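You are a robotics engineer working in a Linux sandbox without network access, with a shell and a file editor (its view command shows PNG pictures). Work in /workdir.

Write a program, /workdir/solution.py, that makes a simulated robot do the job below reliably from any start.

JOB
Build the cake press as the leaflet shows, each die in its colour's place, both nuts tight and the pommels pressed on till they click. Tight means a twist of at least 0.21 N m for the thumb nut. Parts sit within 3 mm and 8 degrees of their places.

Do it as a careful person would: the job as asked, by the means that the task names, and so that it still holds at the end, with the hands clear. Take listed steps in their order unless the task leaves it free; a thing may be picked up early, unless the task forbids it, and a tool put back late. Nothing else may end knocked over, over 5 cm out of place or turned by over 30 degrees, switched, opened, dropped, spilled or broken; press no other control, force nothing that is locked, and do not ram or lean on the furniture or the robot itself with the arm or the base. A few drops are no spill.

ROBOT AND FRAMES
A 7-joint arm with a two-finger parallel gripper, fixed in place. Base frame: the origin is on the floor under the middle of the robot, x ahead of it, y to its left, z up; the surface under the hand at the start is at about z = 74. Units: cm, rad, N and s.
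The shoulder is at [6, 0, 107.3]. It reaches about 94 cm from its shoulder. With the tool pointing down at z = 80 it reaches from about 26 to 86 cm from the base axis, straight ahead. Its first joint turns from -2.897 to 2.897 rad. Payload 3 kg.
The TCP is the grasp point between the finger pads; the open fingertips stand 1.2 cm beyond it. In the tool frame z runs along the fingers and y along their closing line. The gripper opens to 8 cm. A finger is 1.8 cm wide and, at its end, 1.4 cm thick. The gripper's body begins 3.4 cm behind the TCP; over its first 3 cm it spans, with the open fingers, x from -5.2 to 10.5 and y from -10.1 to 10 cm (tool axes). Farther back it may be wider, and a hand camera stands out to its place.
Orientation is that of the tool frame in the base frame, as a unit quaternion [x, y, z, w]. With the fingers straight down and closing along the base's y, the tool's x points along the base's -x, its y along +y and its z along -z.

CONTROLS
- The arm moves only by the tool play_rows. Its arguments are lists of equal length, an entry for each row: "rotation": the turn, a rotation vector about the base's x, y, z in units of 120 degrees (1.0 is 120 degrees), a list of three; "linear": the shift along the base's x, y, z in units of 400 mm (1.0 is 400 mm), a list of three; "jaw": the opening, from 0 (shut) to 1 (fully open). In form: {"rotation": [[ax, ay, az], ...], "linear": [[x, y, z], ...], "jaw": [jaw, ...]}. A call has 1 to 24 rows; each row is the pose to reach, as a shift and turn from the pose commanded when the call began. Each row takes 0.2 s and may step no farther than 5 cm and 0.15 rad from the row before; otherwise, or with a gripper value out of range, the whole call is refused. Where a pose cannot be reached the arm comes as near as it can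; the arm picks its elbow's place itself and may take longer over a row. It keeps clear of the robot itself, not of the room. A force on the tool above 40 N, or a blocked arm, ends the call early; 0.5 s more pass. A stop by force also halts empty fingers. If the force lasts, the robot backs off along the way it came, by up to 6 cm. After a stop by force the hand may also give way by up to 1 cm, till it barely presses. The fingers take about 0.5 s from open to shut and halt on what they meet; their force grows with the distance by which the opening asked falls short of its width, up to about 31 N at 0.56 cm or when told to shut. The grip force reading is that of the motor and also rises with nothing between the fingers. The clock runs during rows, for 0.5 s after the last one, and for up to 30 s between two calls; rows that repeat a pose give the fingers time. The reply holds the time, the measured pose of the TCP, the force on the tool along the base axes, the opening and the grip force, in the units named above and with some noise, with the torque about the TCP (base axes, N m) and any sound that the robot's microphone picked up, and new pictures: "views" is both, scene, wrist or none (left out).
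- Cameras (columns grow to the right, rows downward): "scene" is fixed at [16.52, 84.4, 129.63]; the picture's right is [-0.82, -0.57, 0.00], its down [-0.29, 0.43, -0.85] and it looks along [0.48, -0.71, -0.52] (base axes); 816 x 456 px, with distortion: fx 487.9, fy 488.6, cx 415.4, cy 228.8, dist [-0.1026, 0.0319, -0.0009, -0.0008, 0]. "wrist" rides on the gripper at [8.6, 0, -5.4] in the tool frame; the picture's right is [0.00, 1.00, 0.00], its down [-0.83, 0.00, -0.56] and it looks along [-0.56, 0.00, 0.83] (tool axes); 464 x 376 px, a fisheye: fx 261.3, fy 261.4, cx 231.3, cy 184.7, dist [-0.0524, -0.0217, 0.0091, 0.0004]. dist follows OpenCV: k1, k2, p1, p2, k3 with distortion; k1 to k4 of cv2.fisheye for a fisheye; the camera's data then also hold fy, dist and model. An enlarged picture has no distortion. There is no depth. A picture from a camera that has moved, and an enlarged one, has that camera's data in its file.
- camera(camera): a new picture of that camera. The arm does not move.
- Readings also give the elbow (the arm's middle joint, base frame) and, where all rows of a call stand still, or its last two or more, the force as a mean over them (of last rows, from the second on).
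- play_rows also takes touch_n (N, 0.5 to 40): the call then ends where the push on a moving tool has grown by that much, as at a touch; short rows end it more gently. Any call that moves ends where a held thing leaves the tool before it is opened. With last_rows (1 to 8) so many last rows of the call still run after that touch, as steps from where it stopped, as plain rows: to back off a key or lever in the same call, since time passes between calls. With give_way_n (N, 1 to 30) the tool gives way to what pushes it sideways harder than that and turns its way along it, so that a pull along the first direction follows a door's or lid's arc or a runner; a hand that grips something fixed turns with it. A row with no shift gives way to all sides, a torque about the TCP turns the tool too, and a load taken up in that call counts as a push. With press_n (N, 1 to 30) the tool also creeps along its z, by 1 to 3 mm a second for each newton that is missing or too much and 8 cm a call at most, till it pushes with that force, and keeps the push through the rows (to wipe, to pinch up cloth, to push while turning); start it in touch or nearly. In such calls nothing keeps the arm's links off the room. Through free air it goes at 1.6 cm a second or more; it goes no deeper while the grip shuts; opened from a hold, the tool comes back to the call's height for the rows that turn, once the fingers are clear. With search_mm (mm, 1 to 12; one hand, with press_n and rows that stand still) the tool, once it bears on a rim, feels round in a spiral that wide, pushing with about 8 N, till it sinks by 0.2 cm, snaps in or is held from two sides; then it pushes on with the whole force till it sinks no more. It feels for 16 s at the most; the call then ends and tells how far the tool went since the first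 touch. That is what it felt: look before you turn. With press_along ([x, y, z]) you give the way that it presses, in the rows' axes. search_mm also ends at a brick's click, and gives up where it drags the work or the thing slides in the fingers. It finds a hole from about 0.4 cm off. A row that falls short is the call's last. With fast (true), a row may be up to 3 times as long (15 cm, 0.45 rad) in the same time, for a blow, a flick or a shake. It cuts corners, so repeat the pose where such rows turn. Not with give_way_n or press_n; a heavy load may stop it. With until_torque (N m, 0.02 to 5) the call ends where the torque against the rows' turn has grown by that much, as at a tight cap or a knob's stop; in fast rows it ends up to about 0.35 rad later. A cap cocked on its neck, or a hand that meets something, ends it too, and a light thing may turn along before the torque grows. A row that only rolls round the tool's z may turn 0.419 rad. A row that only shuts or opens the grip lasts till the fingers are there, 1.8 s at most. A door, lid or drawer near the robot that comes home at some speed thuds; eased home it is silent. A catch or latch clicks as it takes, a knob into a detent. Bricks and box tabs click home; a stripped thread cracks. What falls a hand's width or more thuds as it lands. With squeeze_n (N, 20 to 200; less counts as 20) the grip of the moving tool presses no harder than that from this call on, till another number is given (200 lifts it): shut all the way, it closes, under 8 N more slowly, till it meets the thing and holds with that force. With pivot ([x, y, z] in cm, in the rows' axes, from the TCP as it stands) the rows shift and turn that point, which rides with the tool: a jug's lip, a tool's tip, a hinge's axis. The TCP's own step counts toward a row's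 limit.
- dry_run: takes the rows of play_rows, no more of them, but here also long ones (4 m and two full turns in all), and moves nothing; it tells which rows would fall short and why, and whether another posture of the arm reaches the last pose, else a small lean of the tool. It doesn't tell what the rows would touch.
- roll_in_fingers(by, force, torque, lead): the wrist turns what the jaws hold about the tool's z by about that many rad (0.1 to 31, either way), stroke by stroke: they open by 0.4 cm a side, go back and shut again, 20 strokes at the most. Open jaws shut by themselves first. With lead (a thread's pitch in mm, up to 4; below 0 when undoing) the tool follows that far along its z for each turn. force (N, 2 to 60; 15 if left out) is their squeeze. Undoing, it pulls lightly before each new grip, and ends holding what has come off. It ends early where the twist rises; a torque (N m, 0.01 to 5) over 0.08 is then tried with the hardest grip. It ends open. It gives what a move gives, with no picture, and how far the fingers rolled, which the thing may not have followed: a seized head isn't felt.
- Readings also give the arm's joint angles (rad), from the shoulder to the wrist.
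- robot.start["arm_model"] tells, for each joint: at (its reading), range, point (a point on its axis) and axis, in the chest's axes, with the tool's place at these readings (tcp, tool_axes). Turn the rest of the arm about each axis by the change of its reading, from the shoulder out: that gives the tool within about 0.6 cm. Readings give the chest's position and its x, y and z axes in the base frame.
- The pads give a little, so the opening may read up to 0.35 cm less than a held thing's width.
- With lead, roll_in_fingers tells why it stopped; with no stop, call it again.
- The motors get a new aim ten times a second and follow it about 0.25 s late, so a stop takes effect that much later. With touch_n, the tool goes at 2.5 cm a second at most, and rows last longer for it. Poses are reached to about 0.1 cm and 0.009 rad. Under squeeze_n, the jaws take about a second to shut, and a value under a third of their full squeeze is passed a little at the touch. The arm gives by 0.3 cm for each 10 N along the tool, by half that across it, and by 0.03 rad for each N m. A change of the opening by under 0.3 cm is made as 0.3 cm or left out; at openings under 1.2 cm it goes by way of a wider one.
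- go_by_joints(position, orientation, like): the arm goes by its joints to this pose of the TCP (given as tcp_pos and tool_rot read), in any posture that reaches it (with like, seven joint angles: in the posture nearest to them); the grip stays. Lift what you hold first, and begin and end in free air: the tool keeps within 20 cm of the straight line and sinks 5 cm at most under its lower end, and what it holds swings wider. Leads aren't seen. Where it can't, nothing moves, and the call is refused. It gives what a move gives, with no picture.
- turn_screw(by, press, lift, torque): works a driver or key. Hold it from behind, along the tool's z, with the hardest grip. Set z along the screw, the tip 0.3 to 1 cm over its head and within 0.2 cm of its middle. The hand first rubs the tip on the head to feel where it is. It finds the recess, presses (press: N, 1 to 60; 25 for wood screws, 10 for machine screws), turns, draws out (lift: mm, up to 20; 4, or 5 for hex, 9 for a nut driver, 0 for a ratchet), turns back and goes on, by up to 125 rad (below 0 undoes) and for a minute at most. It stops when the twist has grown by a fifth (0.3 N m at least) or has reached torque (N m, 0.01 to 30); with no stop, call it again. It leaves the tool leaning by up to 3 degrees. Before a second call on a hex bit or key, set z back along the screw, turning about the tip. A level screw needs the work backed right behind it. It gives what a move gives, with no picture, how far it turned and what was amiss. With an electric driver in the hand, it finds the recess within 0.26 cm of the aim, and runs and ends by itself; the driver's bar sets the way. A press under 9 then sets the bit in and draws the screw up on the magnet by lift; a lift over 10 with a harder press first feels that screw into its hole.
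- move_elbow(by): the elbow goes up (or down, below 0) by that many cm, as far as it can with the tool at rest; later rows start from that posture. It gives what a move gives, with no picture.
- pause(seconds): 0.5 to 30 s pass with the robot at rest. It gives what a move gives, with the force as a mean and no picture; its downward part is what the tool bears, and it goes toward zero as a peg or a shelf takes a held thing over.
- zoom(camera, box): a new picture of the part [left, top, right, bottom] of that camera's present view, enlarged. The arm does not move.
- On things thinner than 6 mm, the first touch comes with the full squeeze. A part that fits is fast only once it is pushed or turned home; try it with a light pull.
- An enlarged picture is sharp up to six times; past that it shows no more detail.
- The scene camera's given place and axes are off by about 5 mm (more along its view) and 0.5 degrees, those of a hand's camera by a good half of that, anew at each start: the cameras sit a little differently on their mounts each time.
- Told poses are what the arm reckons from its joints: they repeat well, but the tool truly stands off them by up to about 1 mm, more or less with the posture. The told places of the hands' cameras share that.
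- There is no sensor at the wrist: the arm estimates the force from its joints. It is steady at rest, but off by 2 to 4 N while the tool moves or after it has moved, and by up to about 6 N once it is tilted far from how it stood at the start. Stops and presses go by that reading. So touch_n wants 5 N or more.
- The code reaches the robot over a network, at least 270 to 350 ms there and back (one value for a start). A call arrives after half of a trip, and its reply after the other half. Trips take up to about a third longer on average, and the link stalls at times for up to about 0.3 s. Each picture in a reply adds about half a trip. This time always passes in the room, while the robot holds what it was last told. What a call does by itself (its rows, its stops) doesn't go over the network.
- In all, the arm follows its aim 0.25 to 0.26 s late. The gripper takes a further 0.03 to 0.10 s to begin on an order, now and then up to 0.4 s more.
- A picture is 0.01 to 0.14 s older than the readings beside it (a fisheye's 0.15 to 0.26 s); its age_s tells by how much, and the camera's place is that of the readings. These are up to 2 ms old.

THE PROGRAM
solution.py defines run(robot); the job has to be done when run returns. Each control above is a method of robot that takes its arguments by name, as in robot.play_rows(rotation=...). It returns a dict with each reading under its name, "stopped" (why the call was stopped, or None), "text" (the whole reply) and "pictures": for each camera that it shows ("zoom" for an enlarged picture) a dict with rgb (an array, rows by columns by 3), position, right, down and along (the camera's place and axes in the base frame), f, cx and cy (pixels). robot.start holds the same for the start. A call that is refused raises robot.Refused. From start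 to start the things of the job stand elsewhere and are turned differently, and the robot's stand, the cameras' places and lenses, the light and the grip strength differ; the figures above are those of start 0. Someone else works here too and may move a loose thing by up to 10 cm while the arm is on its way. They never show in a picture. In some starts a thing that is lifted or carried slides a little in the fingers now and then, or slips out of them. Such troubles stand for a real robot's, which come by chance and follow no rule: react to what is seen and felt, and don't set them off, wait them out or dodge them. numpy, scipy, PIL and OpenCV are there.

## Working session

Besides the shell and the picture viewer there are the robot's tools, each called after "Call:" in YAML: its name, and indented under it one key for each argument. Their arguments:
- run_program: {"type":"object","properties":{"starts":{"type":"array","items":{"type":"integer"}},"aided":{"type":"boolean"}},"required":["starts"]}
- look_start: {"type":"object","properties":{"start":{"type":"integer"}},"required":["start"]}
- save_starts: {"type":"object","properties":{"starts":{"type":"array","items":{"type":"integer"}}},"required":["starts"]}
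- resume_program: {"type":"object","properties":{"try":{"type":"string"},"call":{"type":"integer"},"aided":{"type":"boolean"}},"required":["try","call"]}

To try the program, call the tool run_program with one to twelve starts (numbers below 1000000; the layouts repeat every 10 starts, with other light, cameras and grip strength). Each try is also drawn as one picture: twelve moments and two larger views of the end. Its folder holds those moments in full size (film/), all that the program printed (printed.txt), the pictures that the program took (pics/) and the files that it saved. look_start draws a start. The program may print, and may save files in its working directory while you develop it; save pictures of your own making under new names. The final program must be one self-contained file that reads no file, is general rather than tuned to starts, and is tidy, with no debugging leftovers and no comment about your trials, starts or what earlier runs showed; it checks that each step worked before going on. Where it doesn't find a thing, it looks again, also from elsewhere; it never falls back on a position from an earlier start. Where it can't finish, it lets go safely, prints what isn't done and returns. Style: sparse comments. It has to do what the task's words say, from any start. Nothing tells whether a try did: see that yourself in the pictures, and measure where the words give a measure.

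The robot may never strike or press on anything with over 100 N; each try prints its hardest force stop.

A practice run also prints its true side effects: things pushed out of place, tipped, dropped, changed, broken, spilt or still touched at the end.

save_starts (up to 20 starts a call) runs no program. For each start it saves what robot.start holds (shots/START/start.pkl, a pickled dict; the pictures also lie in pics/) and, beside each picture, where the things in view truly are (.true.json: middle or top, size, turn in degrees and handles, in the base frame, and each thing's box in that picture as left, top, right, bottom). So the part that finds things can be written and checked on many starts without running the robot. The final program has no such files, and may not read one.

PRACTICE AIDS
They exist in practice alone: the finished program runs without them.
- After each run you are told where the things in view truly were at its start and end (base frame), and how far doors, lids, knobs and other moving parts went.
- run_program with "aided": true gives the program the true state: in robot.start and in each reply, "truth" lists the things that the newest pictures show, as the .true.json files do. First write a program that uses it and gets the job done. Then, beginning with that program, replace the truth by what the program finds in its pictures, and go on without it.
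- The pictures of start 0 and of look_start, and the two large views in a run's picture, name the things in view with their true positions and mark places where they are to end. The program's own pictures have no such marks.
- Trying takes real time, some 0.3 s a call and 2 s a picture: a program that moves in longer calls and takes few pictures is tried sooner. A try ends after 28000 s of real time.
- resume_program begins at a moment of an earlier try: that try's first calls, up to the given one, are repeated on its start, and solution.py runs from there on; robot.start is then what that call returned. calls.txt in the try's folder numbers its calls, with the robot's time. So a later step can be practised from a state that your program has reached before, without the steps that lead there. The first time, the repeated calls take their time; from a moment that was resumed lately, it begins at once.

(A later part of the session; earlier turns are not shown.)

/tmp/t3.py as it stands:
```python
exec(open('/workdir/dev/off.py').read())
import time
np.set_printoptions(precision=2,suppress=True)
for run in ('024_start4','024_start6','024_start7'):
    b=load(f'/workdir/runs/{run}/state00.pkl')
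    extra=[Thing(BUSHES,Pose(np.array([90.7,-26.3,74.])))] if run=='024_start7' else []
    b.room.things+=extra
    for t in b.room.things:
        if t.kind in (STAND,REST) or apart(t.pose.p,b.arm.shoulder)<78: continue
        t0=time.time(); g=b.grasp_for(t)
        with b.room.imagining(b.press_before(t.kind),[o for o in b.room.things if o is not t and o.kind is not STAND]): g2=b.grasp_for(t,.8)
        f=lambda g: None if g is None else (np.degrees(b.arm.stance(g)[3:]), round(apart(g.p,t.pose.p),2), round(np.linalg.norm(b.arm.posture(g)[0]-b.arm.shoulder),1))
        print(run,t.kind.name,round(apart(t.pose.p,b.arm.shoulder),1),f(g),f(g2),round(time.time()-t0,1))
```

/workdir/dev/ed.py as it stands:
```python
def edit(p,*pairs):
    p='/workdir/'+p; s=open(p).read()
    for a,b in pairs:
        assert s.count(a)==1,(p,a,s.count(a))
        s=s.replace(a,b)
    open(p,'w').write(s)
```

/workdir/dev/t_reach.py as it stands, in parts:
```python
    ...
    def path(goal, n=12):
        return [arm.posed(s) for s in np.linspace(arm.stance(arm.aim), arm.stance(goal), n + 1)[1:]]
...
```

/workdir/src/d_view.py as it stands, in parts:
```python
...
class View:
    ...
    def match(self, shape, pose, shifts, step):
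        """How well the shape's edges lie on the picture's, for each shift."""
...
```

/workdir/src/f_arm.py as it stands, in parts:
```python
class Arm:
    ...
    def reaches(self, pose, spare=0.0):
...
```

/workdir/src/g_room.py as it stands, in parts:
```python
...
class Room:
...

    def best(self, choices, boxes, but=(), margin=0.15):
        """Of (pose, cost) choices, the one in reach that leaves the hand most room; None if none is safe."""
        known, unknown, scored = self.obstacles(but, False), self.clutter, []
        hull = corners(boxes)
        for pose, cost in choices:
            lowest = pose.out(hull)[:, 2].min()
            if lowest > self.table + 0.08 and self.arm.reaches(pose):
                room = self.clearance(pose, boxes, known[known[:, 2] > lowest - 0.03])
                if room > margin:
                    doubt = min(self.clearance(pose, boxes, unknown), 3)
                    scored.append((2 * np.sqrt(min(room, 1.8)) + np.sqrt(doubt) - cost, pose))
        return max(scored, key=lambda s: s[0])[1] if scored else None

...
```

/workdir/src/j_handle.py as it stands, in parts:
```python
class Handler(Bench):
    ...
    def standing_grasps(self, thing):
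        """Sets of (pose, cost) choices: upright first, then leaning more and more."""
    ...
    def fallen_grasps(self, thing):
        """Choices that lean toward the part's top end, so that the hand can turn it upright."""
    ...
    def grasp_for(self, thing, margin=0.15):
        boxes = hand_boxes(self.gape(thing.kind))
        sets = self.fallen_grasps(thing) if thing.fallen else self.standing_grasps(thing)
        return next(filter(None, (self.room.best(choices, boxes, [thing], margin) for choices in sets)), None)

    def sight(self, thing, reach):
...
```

```bash
cd /workdir; cat > /tmp/e3.py <<'EOF'
import sys; sys.path.insert(0,'/workdir/dev')
from ed import edit
edit('src/g_room.py',("def best(self, choices, boxes, but=(), margin=0.15):","def best(self, choices, boxes, but=(), margin=0.15, spare=0.0):"),
("and self.arm.reaches(pose):","and self.arm.reaches(pose, spare):"))
edit('src/j_handle.py',("""        sets = self.fallen_grasps(thing) if thing.fallen else self.standing_grasps(thing)
        return next(filter(None, (self.room.best(choices, boxes, [thing], margin) for choices in sets)), None)
""","""        sets = self.fallen_grasps if thing.fallen else self.standing_grasps
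        return next(filter(None, (self.room.best(choices, boxes, [thing], margin, spare)
                                  for spare in (0.5, 0) for choices in sets(thing))), None)
"""))
EOF
python /tmp/e3.py; python /tmp/t3.py; dev/build.sh dev/t_job.py
```

```text
024_start4 red die 78.7 (array([15.,  0., -0.]), 0.0, np.float64(70.7)) (array([15.,  0., -0.]), 0.0, np.float64(70.7)) 0.1
024_start4 green die 88.4 (array([169.9 ,   7.43, -36.49]), 0.9, np.float64(71.2)) (array([169.9 ,   7.43, -36.49]), 0.9, np.float64(71.2)) 0.3
024_start4 thumb nut 82.2 (array([145.  ,  -2.05, -14.76]), 0.0, np.float64(70.6)) (array([135.  ,  -4.58, -14.18]), 0.0, np.float64(71.2)) 0.2
024_start4 pommel 80.1 (array([30.  ,  2.49, -7.62]), 0.0, np.float64(69.9)) (array([30.  ,  2.49, -7.62]), 0.0, np.float64(69.9)) 0.2
024_start6 tube 87.1 (array([180.  , -14.93, -25.78]), 0.0, np.float64(71.3)) (array([180.  , -14.93, -25.78]), 0.0, np.float64(71.3)) 0.2
024_start6 pommel 88.0 (array([174.97, -29.21,  -5.87]), 0.5, np.float64(71.8)) (array([  5.03, -27.75, -10.85]), 0.5, np.float64(71.8)) 0.7
024_start6 pommel 78.6 (array([-25.,   0.,  -0.]), 0.0, np.float64(70.6)) (array([-25.,   0.,  -0.]), 0.0, np.float64(70.6)) 0.1
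024_start7 red die 82.3 (array([20.  , 11.15, -9.88]), 0.0, np.float64(70.1)) (array([135.  ,  -4.24, -14.28]), 0.0, np.float64(71.1)) 0.2
024_start7 thumb nut 80.5 (array([ 0.  ,  4.56, -6.6 ]), 0.0, np.float64(70.0)) (array([125.  ,  -2.79,  -7.52]), 0.0, np.float64(71.1)) 0.1
024_start7 pommel 81.4 (array([15.  , -0.56, -8.  ]), 0.0, np.float64(70.9)) (array([15.  , -0.56, -8.  ]), 0.0, np.float64(70.9)) 0.1
024_start7 bush 88.7 None (array([174.95, -14.1 , -34.47]), 0.9, np.float64(71.2)) 0.6
```

Call:
run_program:
  starts: [14,16,19,8]

```text
start 14: the program ran to its end; ended at 1456 s after 555 calls; force stops 0; side effects: none; picture: runs/027_start14/film.png
truly, at the start (base frame, cm): press base middle [67.8, 2.5, 79.1], turned -88.0 degrees; bed plate middle [81.1, 8.1, 75.6], turned -89.0 degrees; guide bar middle [48.0, 21.0, 74.5], turned -142.0 degrees; yellow pattern die middle [73.7, 30.7, 74.8], turned -90.0 degrees; forming tube middle [64.5, 40.5, 75.7], turned 56.0 degrees; plunger middle [71.4, -27.3, 78.6], turned -112.0 degrees; guide bush middle [71.0, -17.7, 74.9], turned 159.0 degrees; red pattern die middle [68.6, 47.5, 74.8], turned -89.0 degrees; forming tube middle [52.3, 39.2, 75.7], turned -7.0 degrees; plunger middle [61.5, -28.1, 78.6], turned -146.0 degrees; guide bush middle [59.7, -9.1, 74.9], turned -173.0 degrees; green pattern die middle [88.1, 32.4, 74.8], turned 72.0 degrees; forming tube middle [65.3, 24.0, 75.7], turned -80.0 degrees; plunger middle [60.1, -19.9, 78.6], turned 15.0 degrees; guide bush middle [77.4, -14.3, 74.9], turned -166.0 degrees; black pommel middle [84.4, -16.4, 75.4], turned 105.0 degrees
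truly, at the end (base frame, cm): press base middle [67.8, 2.5, 79.1], turned -88.0 degrees; bed plate middle [67.7, 2.5, 76.0], turned 92.0 degrees; guide bar middle [67.8, 2.5, 82.3], turned 92.0 degrees; forming tube middle [67.4, 10.3, 77.3], turned -47.0 degrees; plunger middle [67.4, 10.3, 81.8], turned -74.0 degrees; guide bush middle [68.0, -5.3, 82.7], turned -55.0 degrees; forming tube middle [68.0, -5.3, 77.3], turned -1.0 degrees; plunger middle [67.9, -5.3, 81.8], turned -125.0 degrees; guide bush middle [67.7, 2.4, 82.7], turned -137.0 degrees; forming tube middle [67.7, 2.5, 77.3], turned -108.0 degrees; plunger middle [67.7, 2.5, 81.9], turned 42.0 degrees; guide bush middle [67.5, 10.3, 82.7], turned -143.0 degrees; black pommel middle [67.9, 2.5, 86.7], turned 123.0 degrees; black pommel middle [67.4, 10.3, 86.6], turned 176.0 degrees; black pommel middle [67.9, -5.3, 86.6], turned 86.0 degrees; thumb nut middle [67.4, 15.9, 83.6], turned 171.0 degrees
Try 1: the part slipped out of the fingers.
The press is built.

start 16: the program ran to its end; ended at 1630 s after 664 calls; force stops 1, the hardest at 40 N; side effects: none; picture: runs/027_start16/film.png
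truly, at the start (base frame, cm): press base middle [40.9, -48.0, 79.1], turned -135.0 degrees; bed plate middle [48.2, -55.2, 75.6], turned -138.0 degrees; guide bar middle [33.0, -39.4, 74.5], turned -133.0 degrees; yellow pattern die middle [52.3, -26.9, 74.8], turned -169.0 degrees; forming tube middle [81.5, -43.7, 75.7], turned 123.0 degrees; plunger middle [27.3, -71.2, 78.6], turned -147.0 degrees; guide bush middle [16.2, -67.3, 74.9], turned -177.0 degrees; red pattern die middle [33.7, -26.5, 74.8], turned -122.0 degrees; forming tube middle [56.2, -15.4, 75.7], turned -168.0 degrees; plunger middle [16.4, -77.1, 78.6], turned -128.0 degrees; guide bush middle [12.8, -34.8, 74.9], turned -151.0 degrees; green pattern die middle [67.3, -38.0, 74.8], turned 83.0 degrees; forming tube middle [35.5, -16.1, 75.7], turned 150.0 degrees; plunger middle [22.6, -64.2, 78.6], turned -167.0 degrees; guide bush middle [11.1, -54.2, 74.9], turned 155.0 degrees; black pommel middle [30.8, -84.4, 75.4], turned 32.0 degrees
truly, at the end (base frame, cm): press base middle [40.9, -48.0, 79.1], turned -135.0 degrees; bed plate middle [40.9, -48.0, 76.0], turned -135.0 degrees; guide bar middle [41.0, -48.0, 82.3], turned -135.0 degrees; forming tube middle [35.4, -53.5, 77.3], turned 89.0 degrees; plunger middle [40.9, -48.0, 81.8], turned -127.0 degrees; guide bush middle [35.4, -53.5, 82.7], turned 173.0 degrees; forming tube middle [46.4, -42.4, 77.3], turned 92.0 degrees; plunger middle [46.4, -42.4, 81.8], turned -87.0 degrees; guide bush middle [46.4, -42.5, 82.7], turned -93.0 degrees; forming tube middle [40.9, -48.0, 77.3], turned 124.0 degrees; plunger middle [35.4, -53.5, 81.8], turned -153.0 degrees; guide bush middle [40.9, -48.0, 82.7], turned -146.0 degrees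; black pommel middle [40.9, -48.0, 86.6], turned 83.0 degrees; black pommel middle [35.4, -53.5, 86.6], turned 124.0 degrees; black pommel middle [46.4, -42.5, 86.7], turned -19.0 degrees; thumb nut middle [31.4, -57.6, 83.6], turned -23.0 degrees
Try 1: the hand met something on its way.
Try 1: the part slipped out of the fingers.
Try 1: the part slipped out of the fingers.
Try 2: the part slipped out of the fingers.
The press is built.

start 19: the program ran to its end; ended at 789 s after 414 calls; force stops 0; side effects: none; picture: runs/027_start19/film.png
truly, at the start (base frame, cm): press base middle [62.9, 5.0, 79.1], turned -90.0 degrees; bed plate middle [72.9, 5.6, 75.6], turned -88.0 degrees; guide bar middle [53.7, 3.2, 74.5], turned -87.0 degrees; yellow pattern die middle [45.7, 41.0, 74.8], turned -110.0 degrees; forming tube middle [61.6, 28.3, 75.7], turned -167.0 degrees; plunger middle [58.8, -19.7, 78.6], turned -87.0 degrees; guide bush middle [59.7, -28.0, 74.9], turned -10.0 degrees; red pattern die middle [74.1, 30.0, 74.8], turned 76.0 degrees; forming tube middle [43.6, 17.9, 75.7], turned 114.0 degrees; plunger middle [33.9, -28.9, 78.6], turned 2.0 degrees; guide bush middle [90.7, -26.4, 74.9], turned -25.0 degrees; green pattern die middle [80.3, 11.6, 74.8], turned -2.0 degrees; forming tube middle [58.2, 42.2, 75.7], turned -110.0 degrees; plunger middle [46.7, -25.3, 78.6], turned 159.0 degrees; guide bush middle [46.4, -35.8, 74.9], turned 105.0 degrees; black pommel middle [52.2, -42.7, 75.4], turned 84.0 degrees
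truly, at the end (base frame, cm): press base middle [62.9, 5.0, 79.1], turned -90.0 degrees; bed plate middle [62.9, 4.9, 76.0], turned -90.0 degrees; guide bar middle [62.9, 4.9, 82.3], turned -90.0 degrees; forming tube middle [62.9, 12.8, 77.3], turned 98.0 degrees; plunger middle [62.9, 4.9, 81.9], turned -55.0 degrees; guide bush middle [62.9, 4.9, 82.8], turned 36.0 degrees; forming tube middle [62.9, 4.9, 77.3], turned 94.0 degrees; plunger middle [62.9, -2.9, 81.8], turned 48.0 degrees; guide bush middle [90.7, -26.4, 74.9], turned -25.0 degrees; forming tube middle [62.9, -2.9, 77.3], turned -110.0 degrees; plunger middle [62.9, 12.8, 81.9], turned -157.0 degrees; guide bush middle [62.9, 12.8, 82.8], turned 170.0 degrees; black pommel middle [52.2, -42.7, 75.4], turned 84.0 degrees; black pommel middle [79.6, -21.7, 75.4], turned 74.0 degrees; black pommel middle [72.6, -13.8, 75.4], turned 94.0 degrees; thumb nut middle [54.7, 25.7, 74.8], turned -17.0 degrees
Try 1: the yellow die is no longer where it was seen.
Try 1: the hand met something on its way.
Try 1: the hand cannot get at the bush.
Try 2: the hand cannot get at the bush.
Try 3: the hand cannot get at the bush.
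Try 4: the hand cannot get at the bush.
Try 5: the hand cannot get at the bush.
Try 6: the hand cannot get at the bush.
Try 7: the hand cannot get at the bush.
Stopped, as 7 tries failed. Not fitted: bush, thumb nut, thumb nut, pommel, pommel, pommel.

start 8: the program ran to its end; ended at 1346 s after 511 calls; force stops 0; side effects: none; picture: runs/027_start8/film.png
truly, at the start (base frame, cm): press base middle [62.7, 12.2, 79.1], turned -89.0 degrees; bed plate middle [77.5, 11.2, 75.6], turned -99.0 degrees; guide bar middle [53.5, 10.0, 74.5], turned -90.0 degrees; yellow pattern die middle [44.6, 0.3, 74.8], turned -146.0 degrees; forming tube middle [44.0, 49.3, 75.7], turned 75.0 degrees; plunger middle [74.0, -14.6, 78.6], turned 90.0 degrees; guide bush middle [80.2, -9.8, 74.9], turned 115.0 degrees; red pattern die middle [59.4, 52.7, 74.8], turned 127.0 degrees; forming tube middle [81.5, 37.4, 75.7], turned 29.0 degrees; plunger middle [46.4, -9.9, 78.6], turned 70.0 degrees; guide bush middle [75.6, -32.2, 74.9], turned -138.0 degrees; green pattern die middle [43.2, 34.6, 74.8], turned 77.0 degrees; forming tube middle [67.4, 43.5, 75.7], turned 43.0 degrees; plunger middle [65.4, -17.5, 78.6], turned -111.0 degrees; guide bush middle [67.8, -27.0, 74.9], turned 142.0 degrees; black pommel middle [41.7, -19.8, 75.4], turned 156.0 degrees
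truly, at the end (base frame, cm): press base middle [62.6, 12.2, 79.1], turned -89.0 degrees; bed plate middle [62.6, 12.2, 76.0], turned -89.0 degrees; guide bar middle [62.7, 12.3, 82.3], turned -89.0 degrees; forming tube middle [62.5, 20.0, 77.3], turned -44.0 degrees; plunger middle [62.5, 20.0, 81.8], turned 127.0 degrees; guide bush middle [62.8, 12.3, 82.7], turned 137.0 degrees; forming tube middle [62.7, 4.4, 77.3], turned 45.0 degrees; plunger middle [62.7, 12.3, 81.9], turned 95.0 degrees; guide bush middle [62.7, 4.5, 82.7], turned -94.0 degrees; forming tube middle [62.5, 12.2, 77.3], turned 25.0 degrees; plunger middle [62.7, 4.4, 81.8], turned -90.0 degrees; guide bush middle [62.5, 20.0, 82.7], turned -147.0 degrees; black pommel middle [62.9, 12.3, 86.7], turned -161.0 degrees; black pommel middle [62.7, 4.4, 86.6], turned -105.0 degrees; black pommel middle [62.5, 20.0, 86.6], turned 30.0 degrees; thumb nut middle [62.5, 25.7, 83.6], turned -112.0 degrees
The press is built.
```

```bash
cd /workdir; cat > dev/lg.sh <<'EOF'
#!/bin/bash
# lg.sh RUN : shortened log
sed 's/stopped in row \([0-9]*\): the force on the tool changed.*as far along as the tool got/TOUCH\1/; s/; the commanded pose is now the measured one//' /workdir/runs/$1/${2:-log}.txt | cut -c1-${3:-200}
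EOF
chmod +x dev/lg.sh; for s in 14 16 19 8; do echo "== $s"; dev/lg.sh 027_start$s | grep -E "TROUBLE|make room|clear way|park|base again|searched|tapped|rolled|end "; done; grep -h " target " runs/027*/log.txt | python -c "
import sys,re,collections
import numpy as np
np.set_printoptions(precision=3,suppress=True)
D=collections.defaultdict(list)
for l in sys.stdin:
    m=re.match(r'#\d+ target (.*) ([\d.]+) \[([^\]]*)\] \[([^\]]*)\]',l); D[m[1]].append([float(m[2]),*map(float,m[4].split())])
for k,v in D.items(): v=np.array(v); print(k,len(v),'min',v[:,0].min(),'mean',v.mean(0),'sd',v.std(0))
"
```

```text
== 14
#137 park [44.708 53.297 74.054] 0.103 0 [150.153 15.272 -33.701]
#179 searched -0.187 [0.163 0.128 -0.183] stopped in row 3: it sank and bears again, or is held from two sides
#212 TROUBLE the part slipped out of the fingers
#386 park [65.742 32.34 74.054] 0.276 0 [155.213 1.871 -29.441]
#414 rolled 18.5 None [0.14 0.29 -0.09] 
#419 rolled 15.708 None [0.39 0.32 -0.05] 
#424 rolled 3.648 the twist at the wrist rose to the torque asked for [0.28 0.3 0.05] 
#437 park [71.528 35.968 74.054] 0.268 0 [129.756 -5.325 -13.487]
#464 rolled 19.024 None [0.16 0.13 -0.04] 
#469 rolled 15.708 None [0.05 0.24 -0.03] 
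#474 rolled 3.211 the twist at the wrist rose to the torque asked for [0.23 0.33 -0.11] 
#487 park [78.373 -17.993 74.052] 0.113 0 [29.997 2.211 -7.688]
#555 end 3234.792 58.718
== 16
#73 make room bed plate [47.932 -55.045 75.24]
#86 park [9.122 -64.292 74.108] 0.25 0 [123.762 0.298 -0.402]
#92 make room guide bar [32.911 -39.322 74.04]
#105 park [27.003 -40.845 74.081] 0.158 0 [91.081 0.236 -0.441]
#111 make room pommel [30.893 -84.526 74.023]
#113 clear way plunger [22.791 -64.234 73.993]
#123 park [-2.885 -59.664 74.043] 0.072 0 [0.289 0 -0]
#129 clear way plunger [27.307 -71.378 73.961]
#139 park [31.827 -66.814 74.049] 0.258 0 [15.183 0.403 0.296]
#153 TROUBLE the hand met something on its way
#174 searched -0.086 [0.06 0.14 -0.086] stopped in row 3: the force on the tool passed its limit at 40 N (the readings are from after the stop)
#281 park [60.533 -25.731 74.001] 0.247 0 [134.904 -28.182 -10.284]
#298 TROUBLE the part slipped out of the fingers
#340 searched 0.031 [-0.067 0.073 0.029] stopped in row 3: it sank and bears again, or is held from two sides
#487 rolled 18.85 None [0.19 -0.07 0.03] 
#492 rolled 15.708 None [0.26 0.23 0.07] 
#497 rolled 5.096 the twist at the wrist rose to the torque asked for [-0.14 0.19 -0.01] 
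#511 TROUBLE the part slipped out of the fingers
#527 park [73.357 -29.972 75.761] 93.779 90 [-86.002 52.657 -19.06]
#544 park [72.699 -30.155 74.21] 10.89 0 [94.206 27.834 -9.773]
#545 TROUBLE the part slipped out of the fingers
#572 rolled 17.628 None [0.04 -0.05 0.03] 
#577 rolled 15.708 None [0.13 -0.06 -0.08] 
#582 rolled 6.58 the twist at the wrist rose to the torque asked for [-0.08 -0.07 -0.05] 
#595 park [24.841 -72.321 74.047] 0.425 0 [35.111 -19.149 -22.44]
#657 searched 0.26 [0.024 -0.09 0.259] stopped in row 3: it sank and bears again, or is held from two sides
#664 end 3503.981 89.374
== 19
#66 make room bed plate [72.896 5.577 75.27]
#79 park [39.943 -4.851 74.183] 0.416 0 [87.186 -0 -0]
#85 make room guide bar [53.889 3.281 74.07]
#99 park [49.281 -5.723 74.101] 0.12 0 [89.466 -0 0]
#150 TROUBLE the yellow die is no longer where it was seen
#355 TROUBLE the hand met something on its way
#382 TROUBLE the hand cannot get at the bush
#387 TROUBLE the hand cannot get at the bush
#392 TROUBLE the hand cannot get at the bush
#397 TROUBLE the hand cannot get at the bush
#402 TROUBLE the hand cannot get at the bush
#407 TROUBLE the hand cannot get at the bush
#412 TROUBLE the hand cannot get at the bush
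#414 end 1177.467 63.698
== 8
#65 make room guide bar [53.603 10.312 74.05]
#78 park [41.47 17.499 74.114] 0.246 0 [106.737 -0 -0]
#122 searched -0.022 [-0.052 -0.043 -0.022] stopped in row 3: it sank and bears again, or is held from two sides
#173 park [39.463 64.398 74.015] 0.341 0 [144.846 10.357 -19.975]
#400 rolled 18.326 None [-0.09 0.07 -0.08] 
#405 rolled 15.708 None [-0.02 0.07 0.04] 
#410 rolled 3.648 the twist at the wrist rose to the torque asked for [-0.1 0.09 0.12] 
#428 searched 0.727 [-0.022 -0.032 0.729] stopped in row 3: it sank and bears again, or is held from two sides
#434 rolled 18.85 None [0.14 0.01 -0.02] 
#439 rolled 15.708 None [0.04 0.02 0.1] 
#444 rolled 6.353 the twist at the wrist rose to the torque asked for [-0.14 0.01 0.06] 
#463 searched 0.189 [0.075 0.02 0.186] stopped in row 3: it sank and bears again, or is held from two sides
#484 searched 0.159 [0.21 0.208 0.156] None
#511 end 3306.167 50.568
tube 12 min 0.43 mean [ 0.848  0.014 -0.017  0.   ] sd [0.128 0.108 0.043 0.004]
plunger 12 min 0.76 mean [ 0.902 -0.02  -0.032 -0.001] sd [0.06  0.073 0.041 0.003]
bush 11 min 0.862 mean [ 0.897 -0.007  0.012 -0.005] sd [0.028 0.061 0.044 0.003]
thumb nut 6 min 0.747 mean [ 0.793 -0.006 -0.02   0.002] sd [0.033 0.04  0.015 0.002]
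pommel 9 min 0.824 mean [ 0.899 -0.052  0.006 -0.001] sd [0.034 0.053 0.037 0.003]
```

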